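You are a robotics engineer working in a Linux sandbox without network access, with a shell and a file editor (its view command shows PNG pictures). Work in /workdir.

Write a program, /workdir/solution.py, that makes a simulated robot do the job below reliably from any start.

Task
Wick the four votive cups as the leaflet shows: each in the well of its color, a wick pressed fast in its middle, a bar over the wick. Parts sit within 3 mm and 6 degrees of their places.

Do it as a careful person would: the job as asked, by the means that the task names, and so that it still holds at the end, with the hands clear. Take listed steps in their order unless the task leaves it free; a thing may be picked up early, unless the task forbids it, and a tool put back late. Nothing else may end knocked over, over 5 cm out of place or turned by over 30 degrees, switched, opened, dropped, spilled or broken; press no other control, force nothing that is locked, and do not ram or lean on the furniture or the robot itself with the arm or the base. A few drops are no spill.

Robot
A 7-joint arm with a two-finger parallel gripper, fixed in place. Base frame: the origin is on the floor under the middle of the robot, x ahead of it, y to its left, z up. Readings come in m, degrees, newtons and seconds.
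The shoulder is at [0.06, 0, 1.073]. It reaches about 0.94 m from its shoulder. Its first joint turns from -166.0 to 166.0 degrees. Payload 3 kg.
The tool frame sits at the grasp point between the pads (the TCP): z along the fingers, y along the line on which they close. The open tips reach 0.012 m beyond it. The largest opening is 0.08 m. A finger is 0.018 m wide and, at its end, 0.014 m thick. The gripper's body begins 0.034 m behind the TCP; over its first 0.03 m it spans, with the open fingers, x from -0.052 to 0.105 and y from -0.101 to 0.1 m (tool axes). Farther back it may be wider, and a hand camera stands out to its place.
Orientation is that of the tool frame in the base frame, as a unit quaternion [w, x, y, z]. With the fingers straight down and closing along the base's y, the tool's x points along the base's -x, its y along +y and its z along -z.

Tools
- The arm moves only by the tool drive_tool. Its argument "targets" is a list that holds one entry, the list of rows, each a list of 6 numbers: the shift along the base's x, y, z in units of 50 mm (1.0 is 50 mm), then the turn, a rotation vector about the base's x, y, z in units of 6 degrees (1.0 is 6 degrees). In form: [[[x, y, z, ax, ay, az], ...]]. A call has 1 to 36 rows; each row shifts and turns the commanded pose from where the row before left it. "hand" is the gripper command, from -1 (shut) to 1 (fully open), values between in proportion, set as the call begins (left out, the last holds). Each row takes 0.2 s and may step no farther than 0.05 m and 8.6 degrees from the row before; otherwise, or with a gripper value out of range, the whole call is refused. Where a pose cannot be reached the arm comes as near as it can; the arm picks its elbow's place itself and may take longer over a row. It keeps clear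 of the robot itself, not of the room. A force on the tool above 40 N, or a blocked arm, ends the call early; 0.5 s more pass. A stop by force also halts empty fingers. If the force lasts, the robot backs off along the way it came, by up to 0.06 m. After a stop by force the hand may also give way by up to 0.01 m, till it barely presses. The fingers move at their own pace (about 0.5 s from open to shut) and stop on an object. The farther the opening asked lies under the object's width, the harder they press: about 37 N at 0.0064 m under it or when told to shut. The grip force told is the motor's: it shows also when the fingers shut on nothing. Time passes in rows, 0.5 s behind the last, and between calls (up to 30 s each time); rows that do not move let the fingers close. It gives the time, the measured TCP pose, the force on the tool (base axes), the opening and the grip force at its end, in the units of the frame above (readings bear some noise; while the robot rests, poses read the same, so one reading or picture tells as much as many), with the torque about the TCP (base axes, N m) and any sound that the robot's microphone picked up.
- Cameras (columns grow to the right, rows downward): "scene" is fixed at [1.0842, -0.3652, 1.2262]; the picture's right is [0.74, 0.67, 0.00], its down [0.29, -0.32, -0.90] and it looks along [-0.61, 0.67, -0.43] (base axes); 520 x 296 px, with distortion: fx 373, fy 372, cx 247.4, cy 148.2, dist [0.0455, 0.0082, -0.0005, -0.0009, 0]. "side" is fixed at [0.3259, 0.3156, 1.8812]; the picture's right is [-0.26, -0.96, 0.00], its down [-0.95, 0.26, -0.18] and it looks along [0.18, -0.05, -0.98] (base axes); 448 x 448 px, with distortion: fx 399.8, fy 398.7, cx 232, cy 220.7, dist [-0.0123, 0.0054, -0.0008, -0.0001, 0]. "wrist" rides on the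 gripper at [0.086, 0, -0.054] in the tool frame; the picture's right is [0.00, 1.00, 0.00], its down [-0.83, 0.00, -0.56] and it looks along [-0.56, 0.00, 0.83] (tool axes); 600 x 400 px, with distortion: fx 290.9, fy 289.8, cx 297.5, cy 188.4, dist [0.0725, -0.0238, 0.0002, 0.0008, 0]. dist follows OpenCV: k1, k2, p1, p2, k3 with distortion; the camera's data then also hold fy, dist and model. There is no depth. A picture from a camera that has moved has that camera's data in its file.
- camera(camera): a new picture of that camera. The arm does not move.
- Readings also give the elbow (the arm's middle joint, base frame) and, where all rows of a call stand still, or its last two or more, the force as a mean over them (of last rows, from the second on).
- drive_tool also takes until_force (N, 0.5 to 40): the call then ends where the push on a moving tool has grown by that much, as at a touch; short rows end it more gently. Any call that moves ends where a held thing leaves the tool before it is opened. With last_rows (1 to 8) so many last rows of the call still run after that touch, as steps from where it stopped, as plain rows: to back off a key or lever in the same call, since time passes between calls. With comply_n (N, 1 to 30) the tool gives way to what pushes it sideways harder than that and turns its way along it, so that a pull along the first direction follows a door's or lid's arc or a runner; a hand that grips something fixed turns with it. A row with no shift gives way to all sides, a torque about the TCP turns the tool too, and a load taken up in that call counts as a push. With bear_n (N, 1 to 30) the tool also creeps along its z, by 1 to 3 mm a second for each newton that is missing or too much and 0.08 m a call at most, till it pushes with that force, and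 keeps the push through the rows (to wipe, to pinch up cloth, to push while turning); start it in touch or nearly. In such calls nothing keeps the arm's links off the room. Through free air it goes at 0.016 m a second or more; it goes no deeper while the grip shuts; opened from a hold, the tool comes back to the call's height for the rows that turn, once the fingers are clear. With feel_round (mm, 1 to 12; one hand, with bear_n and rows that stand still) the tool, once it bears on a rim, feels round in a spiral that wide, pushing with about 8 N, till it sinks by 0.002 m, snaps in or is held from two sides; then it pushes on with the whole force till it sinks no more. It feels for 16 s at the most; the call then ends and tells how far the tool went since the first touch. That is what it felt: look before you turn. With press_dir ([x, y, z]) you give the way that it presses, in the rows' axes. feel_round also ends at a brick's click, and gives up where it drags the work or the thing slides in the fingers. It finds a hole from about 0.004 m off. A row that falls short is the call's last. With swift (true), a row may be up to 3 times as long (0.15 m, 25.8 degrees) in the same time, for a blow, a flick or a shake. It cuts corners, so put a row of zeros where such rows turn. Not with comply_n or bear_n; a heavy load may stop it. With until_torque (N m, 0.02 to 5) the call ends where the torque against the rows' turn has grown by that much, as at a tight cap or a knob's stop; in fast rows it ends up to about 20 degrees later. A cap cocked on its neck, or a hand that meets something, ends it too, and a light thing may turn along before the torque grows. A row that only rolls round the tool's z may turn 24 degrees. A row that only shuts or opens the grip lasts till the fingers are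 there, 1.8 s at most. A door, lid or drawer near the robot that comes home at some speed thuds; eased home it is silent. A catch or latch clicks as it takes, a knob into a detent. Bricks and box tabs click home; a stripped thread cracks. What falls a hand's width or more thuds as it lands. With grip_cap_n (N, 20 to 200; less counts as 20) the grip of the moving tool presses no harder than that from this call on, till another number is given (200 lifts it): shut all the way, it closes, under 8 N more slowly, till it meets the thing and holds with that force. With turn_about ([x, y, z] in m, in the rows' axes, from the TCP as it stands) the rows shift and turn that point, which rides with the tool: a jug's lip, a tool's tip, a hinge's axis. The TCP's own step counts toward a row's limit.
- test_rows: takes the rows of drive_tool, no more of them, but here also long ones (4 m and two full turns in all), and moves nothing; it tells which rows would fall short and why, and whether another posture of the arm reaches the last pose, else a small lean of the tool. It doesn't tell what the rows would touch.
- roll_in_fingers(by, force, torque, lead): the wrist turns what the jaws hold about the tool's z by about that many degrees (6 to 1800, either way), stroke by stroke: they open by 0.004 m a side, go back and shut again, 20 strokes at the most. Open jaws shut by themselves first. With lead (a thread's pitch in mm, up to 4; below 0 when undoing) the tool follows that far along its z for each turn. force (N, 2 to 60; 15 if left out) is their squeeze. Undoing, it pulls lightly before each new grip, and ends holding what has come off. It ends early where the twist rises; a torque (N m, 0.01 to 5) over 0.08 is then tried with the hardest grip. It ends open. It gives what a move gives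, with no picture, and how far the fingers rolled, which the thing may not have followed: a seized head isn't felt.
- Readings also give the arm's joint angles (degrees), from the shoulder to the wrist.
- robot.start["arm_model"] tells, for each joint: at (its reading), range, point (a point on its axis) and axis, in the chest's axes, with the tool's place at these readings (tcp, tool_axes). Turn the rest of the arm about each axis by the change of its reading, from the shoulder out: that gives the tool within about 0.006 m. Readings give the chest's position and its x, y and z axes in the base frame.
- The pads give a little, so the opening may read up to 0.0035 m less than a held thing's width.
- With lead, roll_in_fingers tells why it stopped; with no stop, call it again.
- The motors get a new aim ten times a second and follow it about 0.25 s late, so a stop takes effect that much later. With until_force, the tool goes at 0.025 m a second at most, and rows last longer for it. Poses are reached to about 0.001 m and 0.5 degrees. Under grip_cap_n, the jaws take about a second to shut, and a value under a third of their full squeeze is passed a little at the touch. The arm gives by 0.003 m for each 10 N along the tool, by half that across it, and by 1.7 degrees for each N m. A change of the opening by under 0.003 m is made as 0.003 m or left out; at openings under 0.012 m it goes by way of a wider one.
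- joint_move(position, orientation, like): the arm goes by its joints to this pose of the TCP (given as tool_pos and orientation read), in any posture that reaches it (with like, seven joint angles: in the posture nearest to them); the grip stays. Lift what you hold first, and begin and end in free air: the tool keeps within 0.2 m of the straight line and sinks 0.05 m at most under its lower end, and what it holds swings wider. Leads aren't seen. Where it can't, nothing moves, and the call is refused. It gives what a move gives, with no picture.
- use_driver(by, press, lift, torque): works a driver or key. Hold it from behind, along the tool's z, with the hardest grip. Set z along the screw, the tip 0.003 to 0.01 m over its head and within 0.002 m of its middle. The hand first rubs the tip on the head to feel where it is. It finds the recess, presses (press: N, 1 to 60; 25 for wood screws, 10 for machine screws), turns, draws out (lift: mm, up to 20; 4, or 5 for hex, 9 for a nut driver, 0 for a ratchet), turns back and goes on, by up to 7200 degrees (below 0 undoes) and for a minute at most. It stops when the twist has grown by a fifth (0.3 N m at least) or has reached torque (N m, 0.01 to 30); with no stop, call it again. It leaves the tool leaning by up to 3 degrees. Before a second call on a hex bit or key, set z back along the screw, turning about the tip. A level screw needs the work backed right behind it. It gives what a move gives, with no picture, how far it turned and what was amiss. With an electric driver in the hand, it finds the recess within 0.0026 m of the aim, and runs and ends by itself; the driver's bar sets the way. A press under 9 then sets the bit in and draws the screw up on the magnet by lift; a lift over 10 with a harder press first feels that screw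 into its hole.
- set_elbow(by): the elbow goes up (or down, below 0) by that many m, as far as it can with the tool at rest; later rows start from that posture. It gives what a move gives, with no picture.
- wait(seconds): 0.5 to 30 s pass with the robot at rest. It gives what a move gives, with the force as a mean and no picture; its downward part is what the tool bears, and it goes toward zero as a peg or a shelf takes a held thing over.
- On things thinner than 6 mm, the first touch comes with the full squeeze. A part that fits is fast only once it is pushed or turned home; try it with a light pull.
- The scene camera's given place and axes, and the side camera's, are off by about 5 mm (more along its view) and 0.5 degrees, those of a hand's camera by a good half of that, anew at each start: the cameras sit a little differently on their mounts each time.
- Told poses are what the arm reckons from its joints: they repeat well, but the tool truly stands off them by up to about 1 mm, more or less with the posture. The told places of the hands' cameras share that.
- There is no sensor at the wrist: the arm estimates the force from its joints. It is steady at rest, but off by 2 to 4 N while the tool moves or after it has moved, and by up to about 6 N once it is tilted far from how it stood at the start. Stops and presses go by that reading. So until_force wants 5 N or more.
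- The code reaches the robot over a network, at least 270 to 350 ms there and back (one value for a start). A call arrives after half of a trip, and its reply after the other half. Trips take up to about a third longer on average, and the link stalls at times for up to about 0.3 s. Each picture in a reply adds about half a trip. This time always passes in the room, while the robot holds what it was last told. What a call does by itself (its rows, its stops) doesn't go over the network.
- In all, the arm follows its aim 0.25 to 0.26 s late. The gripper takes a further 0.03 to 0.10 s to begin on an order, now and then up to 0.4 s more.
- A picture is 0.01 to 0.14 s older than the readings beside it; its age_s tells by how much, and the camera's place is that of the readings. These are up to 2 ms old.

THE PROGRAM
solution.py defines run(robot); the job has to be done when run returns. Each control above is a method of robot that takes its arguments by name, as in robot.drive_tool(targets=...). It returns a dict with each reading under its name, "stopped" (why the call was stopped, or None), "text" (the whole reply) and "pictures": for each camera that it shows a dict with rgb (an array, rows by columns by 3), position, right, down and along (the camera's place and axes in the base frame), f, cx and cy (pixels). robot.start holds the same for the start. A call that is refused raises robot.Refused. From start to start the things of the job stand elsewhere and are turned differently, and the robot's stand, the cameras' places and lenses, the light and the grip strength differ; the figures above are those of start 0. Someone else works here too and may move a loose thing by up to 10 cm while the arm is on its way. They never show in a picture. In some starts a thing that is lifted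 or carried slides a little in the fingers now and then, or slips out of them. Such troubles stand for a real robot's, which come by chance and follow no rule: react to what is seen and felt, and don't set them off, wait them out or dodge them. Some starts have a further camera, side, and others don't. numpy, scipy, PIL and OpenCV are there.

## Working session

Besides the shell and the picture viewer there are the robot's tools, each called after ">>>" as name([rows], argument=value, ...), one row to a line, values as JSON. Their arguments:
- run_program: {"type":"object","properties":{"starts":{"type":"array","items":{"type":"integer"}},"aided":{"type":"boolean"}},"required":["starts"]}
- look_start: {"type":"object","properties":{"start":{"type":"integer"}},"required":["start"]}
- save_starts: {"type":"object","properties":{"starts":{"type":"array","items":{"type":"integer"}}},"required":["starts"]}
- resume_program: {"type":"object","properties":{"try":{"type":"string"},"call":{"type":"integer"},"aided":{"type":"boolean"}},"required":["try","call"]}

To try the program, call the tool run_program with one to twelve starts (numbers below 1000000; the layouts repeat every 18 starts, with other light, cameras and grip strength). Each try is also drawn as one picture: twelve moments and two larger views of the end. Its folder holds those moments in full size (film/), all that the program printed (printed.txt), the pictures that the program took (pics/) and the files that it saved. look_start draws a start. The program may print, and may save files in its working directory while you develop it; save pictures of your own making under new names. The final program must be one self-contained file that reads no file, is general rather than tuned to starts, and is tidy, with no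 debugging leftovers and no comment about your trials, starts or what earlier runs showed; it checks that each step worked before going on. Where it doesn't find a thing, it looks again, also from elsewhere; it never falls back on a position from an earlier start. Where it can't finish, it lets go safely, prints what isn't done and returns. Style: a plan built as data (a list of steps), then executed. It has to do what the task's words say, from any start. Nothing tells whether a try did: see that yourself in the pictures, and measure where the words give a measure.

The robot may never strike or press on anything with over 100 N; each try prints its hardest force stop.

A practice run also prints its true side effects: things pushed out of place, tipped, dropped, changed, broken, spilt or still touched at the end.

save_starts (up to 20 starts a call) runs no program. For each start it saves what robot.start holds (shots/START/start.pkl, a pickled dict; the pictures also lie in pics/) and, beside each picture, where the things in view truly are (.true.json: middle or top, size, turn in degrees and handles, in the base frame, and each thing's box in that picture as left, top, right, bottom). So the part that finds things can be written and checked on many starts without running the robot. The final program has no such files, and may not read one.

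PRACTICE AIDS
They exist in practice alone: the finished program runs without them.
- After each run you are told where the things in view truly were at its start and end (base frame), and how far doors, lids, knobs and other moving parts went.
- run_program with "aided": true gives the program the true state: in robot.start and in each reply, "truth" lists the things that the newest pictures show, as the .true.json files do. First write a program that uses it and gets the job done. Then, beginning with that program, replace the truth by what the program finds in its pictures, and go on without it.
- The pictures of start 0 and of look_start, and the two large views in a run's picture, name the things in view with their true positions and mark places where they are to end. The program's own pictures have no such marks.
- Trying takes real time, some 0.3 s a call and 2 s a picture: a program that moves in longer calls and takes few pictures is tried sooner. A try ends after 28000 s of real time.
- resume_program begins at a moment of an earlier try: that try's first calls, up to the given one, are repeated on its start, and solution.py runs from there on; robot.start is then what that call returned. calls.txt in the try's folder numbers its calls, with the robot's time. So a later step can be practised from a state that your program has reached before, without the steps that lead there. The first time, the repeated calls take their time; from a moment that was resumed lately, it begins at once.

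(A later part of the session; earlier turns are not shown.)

```bash
cd /workdir && sed -n 175,420p src/a_vision.py
```

```text
        self.tool_axes = self.told_axes @ CAMERA_AXES.T
        self.tool = self.told_place - self.tool_axes @ CAMERA_PLACE
        self.focal = np.array([picture["f"], picture["fy"]])
        self.centre = np.array([picture["cx"], picture["cy"]])
        self.lens = np.array(picture["dist"], float)
        self.remount(mount)

        self.tone = cv2.GaussianBlur(np.asarray(picture["rgb"], np.float32) + 20, (0, 0), 0.7)
        self.log = np.log(self.tone)
        self.grain = 2.5 * float(np.sqrt(np.median(np.square(slopes(self.log)).sum((0, 3)))))
        self.wood = np.median(self.log[::4, ::4] - self.log[::4, ::4, 1:2], (0, 1))
        self.clear = np.ones(self.log.shape[:2], np.float32)
        pad = grid([-0.011, 0.011], [-0.001, 0.016], [-0.008, 0.0115])
        shank = np.r_[grid([-0.011, 0.011], [0.007, 0.016], -0.006), grid([-0.014, 0.016], [0.008, 0.04], -0.05)]
        fingers = [(part + [0, opening / 2, 0]) * [1, side, 1] for part in (pad, shank) for side in (-1, 1)]
        self.clear = self.without(*[self.tool + part @ self.tool_axes.T for part in fingers]).clear

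    def remount(self, mount):
        self.place = self.told_place + self.told_axes @ mount[:3]
        self.axes = self.told_axes @ turn(mount[3:])

    def unmasked(self):
        view = copy.copy(self)
        view.clear = np.ones_like(self.clear)
        return view

    def without(self, *bodies):
        """The same view with whatever these convex bodies cover left out."""
        view = copy.copy(self)
        view.clear = self.clear.copy()
        for body in bodies:
            body = body[(body - self.place) @ self.axes[:, 2] > 0.01]
            if len(body) > 2:
                hull = cv2.convexHull(self.project(body).round().astype(np.int32))
                cv2.fillConvexPoly(view.clear, hull, 0)
                cv2.polylines(view.clear, [hull], True, 0, 5)
        return view

    def project(self, points):
        local = (points - self.place) @ self.axes
        depth = np.maximum(local[..., 2], 1e-3)
        x, y = np.clip(local[..., 0] / depth, -1.5, 1.5), np.clip(local[..., 1] / depth, -1.2, 1.2)
        k1, k2, p1, p2, k3 = self.lens
        r = x * x + y * y
        gain = 1 + r * (k1 + r * (k2 + r * k3))
        bent = [x * gain + 2 * p1 * x * y + p2 * (r + 2 * x * x), y * gain + p1 * (r + 2 * y * y) + 2 * p2 * x * y]
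        return np.stack(bent, -1) * self.focal + self.centre

    def pixel(self, points):
        """The size of a pixel at these points."""
        return np.linalg.norm(points - self.place, axis=-1) / self.focal[0]

    def usable(self, pixels):
        return sample(self.clear, pixels, cv2.BORDER_CONSTANT) > 0.99

    def shows(self, points):
        return self.usable(self.project(np.atleast_2d(points)))

    def colours(self, points):
        return sample(self.log, self.project(np.atleast_2d(points)))

    def across(self, shape):
        """The shape's pixels, and the unit steps across it there."""
        pixels = self.project(shape[0])
        ahead = self.project(shape[0] + 1e-4 * shape[1]) - pixels
        return pixels, ahead[..., ::-1] * [1, -1] / (np.linalg.norm(ahead, axis=-1, keepdims=True) + 1e-12)

    def edge_score(self, shape):
        """How much of the shape lies along edges of the picture, up to 1."""
        pixels, normal = self.across(shape)
        over, along = (np.square(sample(self.log, pixels + step) - sample(self.log, pixels - step)).sum(-1) / 2
                       for step in (0.7 * normal, 0.7 * normal[..., ::-1] * [1, -1]))
        return np.mean((over - along) / (over + along + self.grain ** 2) * self.usable(pixels), -1)

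    def rod_score(self, shape):
        """How much of the shape lies along a thin stripe, up to 1."""
        pixels, normal = self.across(shape)
        step = (WICK_WIDTH / 2 / self.pixel(shape[0]) + 1.5)[..., None] * normal
        middle, left, right = (sample(self.log, pixels + side * step) for side in (0, -1, 1))
        power = np.maximum((left - middle) * (right - middle), 0).sum(-1)
        return np.mean(power / (power + self.grain ** 2) * self.usable(pixels), -1)

    def seek(self, shape, reach, width):
        """For each point the step across the shape to the nearest clear edge (or stripe that wide), and its weight."""
        pixels, normal = self.across(shape)
        steps = np.arange(-reach - 0.5, reach + 0.6, 0.5)
        ways = pixels[:, None] + steps[:, None] * normal[:, None]

        def contrast(aside):
            near, far = (sample(self.tone, ways + ((aside + more) * normal)[:, None]) for more in (-0.6, 0.6))
            return np.linalg.norm(far - near, axis=-1)

        half = np.maximum(width / 2 / self.pixel(shape[0]), 0.9)[:, None]
        strength = np.sqrt(contrast(half) * contrast(-half)) if width else contrast(0)
        peak = (strength[:, 1:-1] >= strength[:, :-2]) & (strength[:, 1:-1] >= strength[:, 2:])
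        best = np.argmax(peak * strength[:, 1:-1] * np.exp(-(steps[1:-1] / reach) ** 2), 1)
        each = np.arange(len(best))
        before, top, after = (strength[each, best + i] for i in range(3))
        found, usable = peak[each, best], self.usable(pixels)
        shift = steps[best + 1] + found * 0.25 * (before - after) / np.minimum(before - 2 * top + after, -1e-9)
        noise = 0.7 * self.grain * sample(self.tone, pixels).mean(-1)
        return pixels, normal, shift, found * usable * top ** 2 / (top ** 2 + noise ** 2), usable


class Overhead:
    """A view redrawn as from straight above, true to scale for things at the height z."""

    def __init__(self, view, z):
        height = view.place[2] - z
        self.pitch = height / view.focal[0]
        spread = np.array(view.clear.shape[::-1]) / 2 / view.focal
        rays = grid([-spread[0], 0, spread[0]], [-spread[1], 0, spread[1]], 1) @ view.axes.T
        corners = view.place + height * np.clip(rays / np.maximum(-rays[:, 2:], 0.1), -1.5, 1.5)
        self.origin = np.array([*corners.min(0)[:2], z])
        xs, ys = (np.arange(self.origin[i], corners[:, i].max(), self.pitch) for i in (0, 1))
        pixels = view.project(np.stack(np.broadcast_arrays(xs, ys[:, None], z), -1))
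        self.log, self.clear, self.grain = sample(view.log, pixels), view.usable(pixels), view.grain

    def place(self, column, row):
        return self.origin + self.pitch * np.array([column, row, 0])

    def index(self, place):
        return tuple(np.round((place - self.origin)[1::-1] / self.pitch).astype(int))

    def blur(self, image, size):
        return cv2.GaussianBlur(image, (0, 0), size / self.pitch)

    def match(self, shape):
        """The edge score of a level shape, for every place."""
        gx, gy = slopes(self.log)
        weight = self.clear / ((gx * gx + gy * gy).sum(-1) + self.grain ** 2)
        columns, rows = np.round(shape[0, :, :2] / self.pitch).astype(int).T
        half = max(np.abs(columns).max(), np.abs(rows).max())
        double = 2 * np.arctan2(shape[1, :, 0], -shape[1, :, 1])
        score = 0
        for field, part in ((gx * gx - gy * gy, np.cos(double)), (2 * gx * gy, np.sin(double))):
            kernel = np.zeros((2 * half + 1, 2 * half + 1), np.float32)
            np.add.at(kernel, (rows + half, columns + half), part / len(part))
            score = score + cv2.filter2D(field.sum(-1) * weight, -1, kernel, borderType=cv2.BORDER_CONSTANT)
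        return score

    def strips(self, tint, length, width):
        """For every place, how clearly a strip of this size outdoes both its sides in the tint, and its yaw."""
        image = self.blur(self.log @ np.float32(tint), max(width / 8, 0.3 * self.pitch))
        pixels = np.stack(np.meshgrid(*map(np.arange, image.shape[::-1])), -1)
        half, yaws, scores = int(length / 2 / self.pitch), np.arange(0, 180, 6), []
        for yaw in yaws:
            aside = (0.8 * width / self.pitch + 1) * unit(yaw + 90)[:2]
            rise = image - np.maximum(sample(image, pixels + aside), sample(image, pixels - aside))
            columns, rows = np.round(np.outer(unit(yaw)[:2], np.arange(-half, half + 1))).astype(int) + half
            kernel = np.zeros((2 * half + 1, 2 * half + 1), np.float32)
            np.add.at(kernel, (rows, columns), 1 / len(rows))
            scores.append(cv2.filter2D(rise / (np.abs(rise) + 0.1) * self.clear, -1, kernel))
        return np.max(scores, 0), yaws[np.argmax(scores, 0)]

    def peaks(self, score, least, spacing, most):
        size = 2 * int(spacing / self.pitch) + 1
        tops = (score >= cv2.dilate(score, np.ones((size, size), np.uint8))) & (score > least) & self.clear
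        found = sorted(zip(*np.nonzero(tops)), key=lambda at: -score[at])[:most]
        return [(self.place(column, row), float(score[row, column])) for row, column in found]


CLOSE_REACHES = (3, 2, 1.5, 1.5, 1.5)


def fit(model, guess, spread, reaches=CLOSE_REACHES):
    """Pull a model onto the pictures' edges; model(values) lists (view, shape, stripe width or 0).

    spread tells how far each value is likely to be off. Gives the values and the share of the outline that fits.
    """
    spread, change = np.array(spread, float), np.zeros(len(guess))
    identity = np.eye(len(guess))
    for reach in reaches:
        found = [view.seek(shape, reach, width) for view, shape, width in model(guess + change * spread)]
        pixels, normal, shift, weight, usable = (np.concatenate(parts) for parts in zip(*found))
        rates = np.zeros((len(pixels), len(guess)))
        for i in np.nonzero(spread)[0]:
            moved = [view.project(shape[0]) for view, shape, _ in model(guess + (change + identity[i] / 1e3) * spread)]
            rates[:, i] = ((np.concatenate(moved) - pixels) * normal).sum(-1) * 1e3
        step = np.zeros(len(guess))
        for _ in range(6):
            trust = weight / (1 + ((shift - rates @ step) / (0.3 * reach)) ** 2) ** 2
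            step = np.linalg.solve(rates.T @ (rates * trust[:, None]) + identity, rates.T @ (trust * shift) - change)
        change += step
    fitting = np.sum(weight * (np.abs(shift - rates @ step) < 0.8))
    return guess + change * spread, float(fitting / max(usable.sum(), 0.3 * len(usable)))


# ------------------------------------------------------------------------------------------------------ finding things

@dataclass(eq=False)
class Part:
    kind: str
    pose: np.ndarray
    score: float = 1.0
    colour: str = None
    seen_from: float = np.inf
    misses: int = 0

    def surface(self):
        return carry(SURFACES[self.kind], self.pose)

    @property
    def middle(self):
        return carry(MIDDLE.get(self.kind, 0) * UP, self.pose)

    @property
    def floor(self):
        return float(self.surface()[:, 2].min())

    @property
    def lean(self):
        return min(RESTING_LEANS[self.kind], key=lambda lean: abs(lean - self.pose[4]))


def colour_name(log):
    red, green, blue = log
    if red - green > 0.45 and green - blue < 0.45:
        return "red"
    if green - red > 0.05 and green - blue > 0.2:
        return "green"
    if blue - red > 0.12:
        return "blue"
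    if abs(red - green) < 0.25 and green - blue < 0.38:
        return "white"
    return None


def find_cups(view):
    overhead = Overhead(view, ON_TABLE["cup"])
    found = overhead.peaks(overhead.match(join(arc(CUP_RADIUS, 150), arc(CUP_BORE - 0.0003, 150))), 0.72, 0.02, 12)
    cups = [Part("cup", pose_at(place, place[2]), score,
                 colour_name(np.median(view.colours(arc(CUP_BORE - 0.003, 40, place)[0]), 0))) for place, score in found]
    return [cup for cup in cups if cup.colour]


def find_wicks(view):
    """Wicks show as grey discs on the yellower wood, each with a rod rising from its middle."""
    overhead = Overhead(view, TABLE + 0.001)
    blueness = overhead.log[..., 2] - overhead.log[..., 0]
    nudges = 0.8 * overhead.pitch * grid(range(-2, 3), range(-2, 3), 0)
    wicks = []
    for place, _ in overhead.peaks(overhead.blur(blueness, 0.005) - overhead.blur(blueness, 0.014), 0.015, 0.012, 120):
        inner, outer = (view.colours(arc(radius, 24, place)[0]) for radius in (0.006, 0.015))
        steps = (inner - outer) @ [-1, 0, 1]
        step = np.median(steps)
```

```bash
cd /workdir && sed -n 420,446p src/a_vision.py; echo ...; sed -n 500,521p src/a_vision.py; grep -m1 "meet the robot" runs/044_start122/out.txt | cut -c180-400; sed -n 1,32p src/z_debug.py | cut -c1-260
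```

```text
        step = np.median(steps)
        tab, ground = (np.median(ring - ring[:, 1:2], 0) for ring in (inner, outer))
        glare = np.median(outer[:, 1]) > np.log(255)
        on_wood = step > 0.09 and np.abs(ground - view.wood).max() < 0.12
        if not (glare or on_wood) or step > 0.4 or np.abs(tab - [0.04, 0, -0.06]).max() > 0.12:
            continue
        spots = level(place) + TABLE * UP + nudges
        disc, rod = view.edge_score(shifted(TAB_EDGE, spots)), view.rod_score(shifted(ROD, spots))
        best = np.argmax(disc + rod)
        even = np.mean(np.abs(steps - step) < 0.35 * step)
        score = max(0.4 * disc[best] + 0.4 * even + 0.2 * rod[best], glare * (0.4 * disc[best] + 0.6 * rod[best]))
        if score > 0.6:
            wicks.append(Part("wick", pose_at(spots[best], TABLE), float(score)))
    return wicks


def find_bars(view):
    """Bars show as oblongs round a dark dot."""
    overhead = Overhead(view, ON_TABLE["bar"])
    red = overhead.log[..., 0]
    dots = (overhead.blur(red, 0.004) - overhead.blur(red, 0.001)) * (overhead.blur(red - overhead.log[..., 2], 0.005) > 0.08)
    yaws = np.arange(0, 180, 2.0)
    outlines = np.stack([posed(BAR_TOP[:, ::2], pose_at([0, 0], 0, yaw)) for yaw in yaws], 1)
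    bars = []
    for place, _ in overhead.peaks(dots, 0.04, 0.006, 400):
        if np.percentile(view.colours(arc(0.0055, 12, place)[0])[:, 0], 20) - view.colours(place)[0, 0] > 0.06:
            scores = view.edge_score(shifted(outlines, place))
...
        scores = (off_plate * paler / np.maximum(seen, 1)).astype(np.float32)
        scores = cv2.GaussianBlur(cv2.blur(scores, (41, 1), borderType=cv2.BORDER_CONSTANT), (3, 3), 0)
        if scores.max() > best[1]:
            best = pose_at(points.reshape(-1, 3)[scores.argmax()], TABLE, yaw), float(scores.max())
    return best


# ---------------------------------------------------------------------------------------------------- measuring things

def outline(kind, view, pose):
    """What a thing at this pose shows to the view, as terms for fit."""
    if kind == "wick":
        return [(view, posed(TAB_EDGE, pose), 0), (view, posed(ROD, pose), WICK_WIDTH)]
    if kind == "bar":
        return [(view, posed(BAR_FACES[round(pose[4] / 90)], pose), 0)]
    if kind in ("rim", "plate"):
        return [(view, posed(RIM_EDGES if kind == "rim" else PLATE_EDGES, pose), 0)]
    eye = (view.place - pose[:3]) @ axes_of(pose)
    front, half = bearing(eye), np.degrees(np.arccos(min(CUP_RADIUS / np.hypot(eye[0], eye[1]), 0.99)))
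    foot = arc(CUP_RADIUS, 32, -CUP_FLANK * UP, front, 0.8 * half)
    if kind == "held cup":
        sides = [arc(CUP_RADIUS - 0.0003, 12, middle=front + side * 82, half=22) for side in (-1, 1)]
 0.8735] [-0.7, -1.2, 0.8] 0.0019 [145.5, 23.6, -61.9, 141.3, -61.4, 13.8, 119.1]


# ---- dev logging
import functools as _ft, json as _json, time as _time, traceback as _tb
np.set_printoptions(precision=4,suppress=True,linewidth=200)
_f=open('out.txt','w'); _S={'t':0,'n':0,'truth':None,'d':0}; _L=[]; _A=[]
def _log(*a): _f.write('%6.1f #%d '%(_S['t'],_S['n'])+'  '*_S['d']+' '.join(map(str,a))+'\n'); _f.flush()
_print=print
def print(*a): _log('PRINT',*a); _print(*a)
def _s(x):
    if isinstance(x,Part): return f'<{x.kind} {x.colour or ""} {np.round(x.pose[:4],4)} l{x.lean} s{x.score:.2f} m{x.misses}>'
    if isinstance(x,Grip): return f'<g {x.turned}{x.skew:+} t{x.tilt}{x.tipping:+} h{x.hold} w{x.width}>'
    if isinstance(x,np.ndarray): return str(np.round(x,4)) if x.size<10 else 'arr'
    if isinstance(x,(tuple,list)): return '('+','.join(map(_s,x))+')' if len(x)<8 else 'list'
    if isinstance(x,(float,np.floating)): return '%.4f'%x
    return str(x) if isinstance(x,(str,int,bool,np.bool_,type(None))) else ''
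def _wrap(cls,name,enter=False):
    f=getattr(cls,name)
    @_ft.wraps(f)
    def g(self,*a,**k):
        if enter: _log('>',name,*map(_s,a))
        _S['d']+=enter
        try: r=f(self,*a,**k)
        finally: _S['d']-=enter
        if not enter or r is not None: _log('<' if enter else '=',name,*(() if enter else map(_s,a)),'->',_s(r))
        return r
    setattr(cls,name,g)
for _n in('survey','seat_cup','fix_wick','lay_bar','search','find_plate_again','set_down','approach','check_seat','press_and_pull','line_up','wick_offset'): _wrap(Job,_n,True)
for _n in('pick_up','free_spot','rests_otherwise'): _wrap(Job,_n)
_wrap(Arm,'regroup'); _wrap(Arm,'feel_in')
for _st in PLAN: _st.action=getattr(Job,_st.action.__name__)
def _near(kind,p):
```

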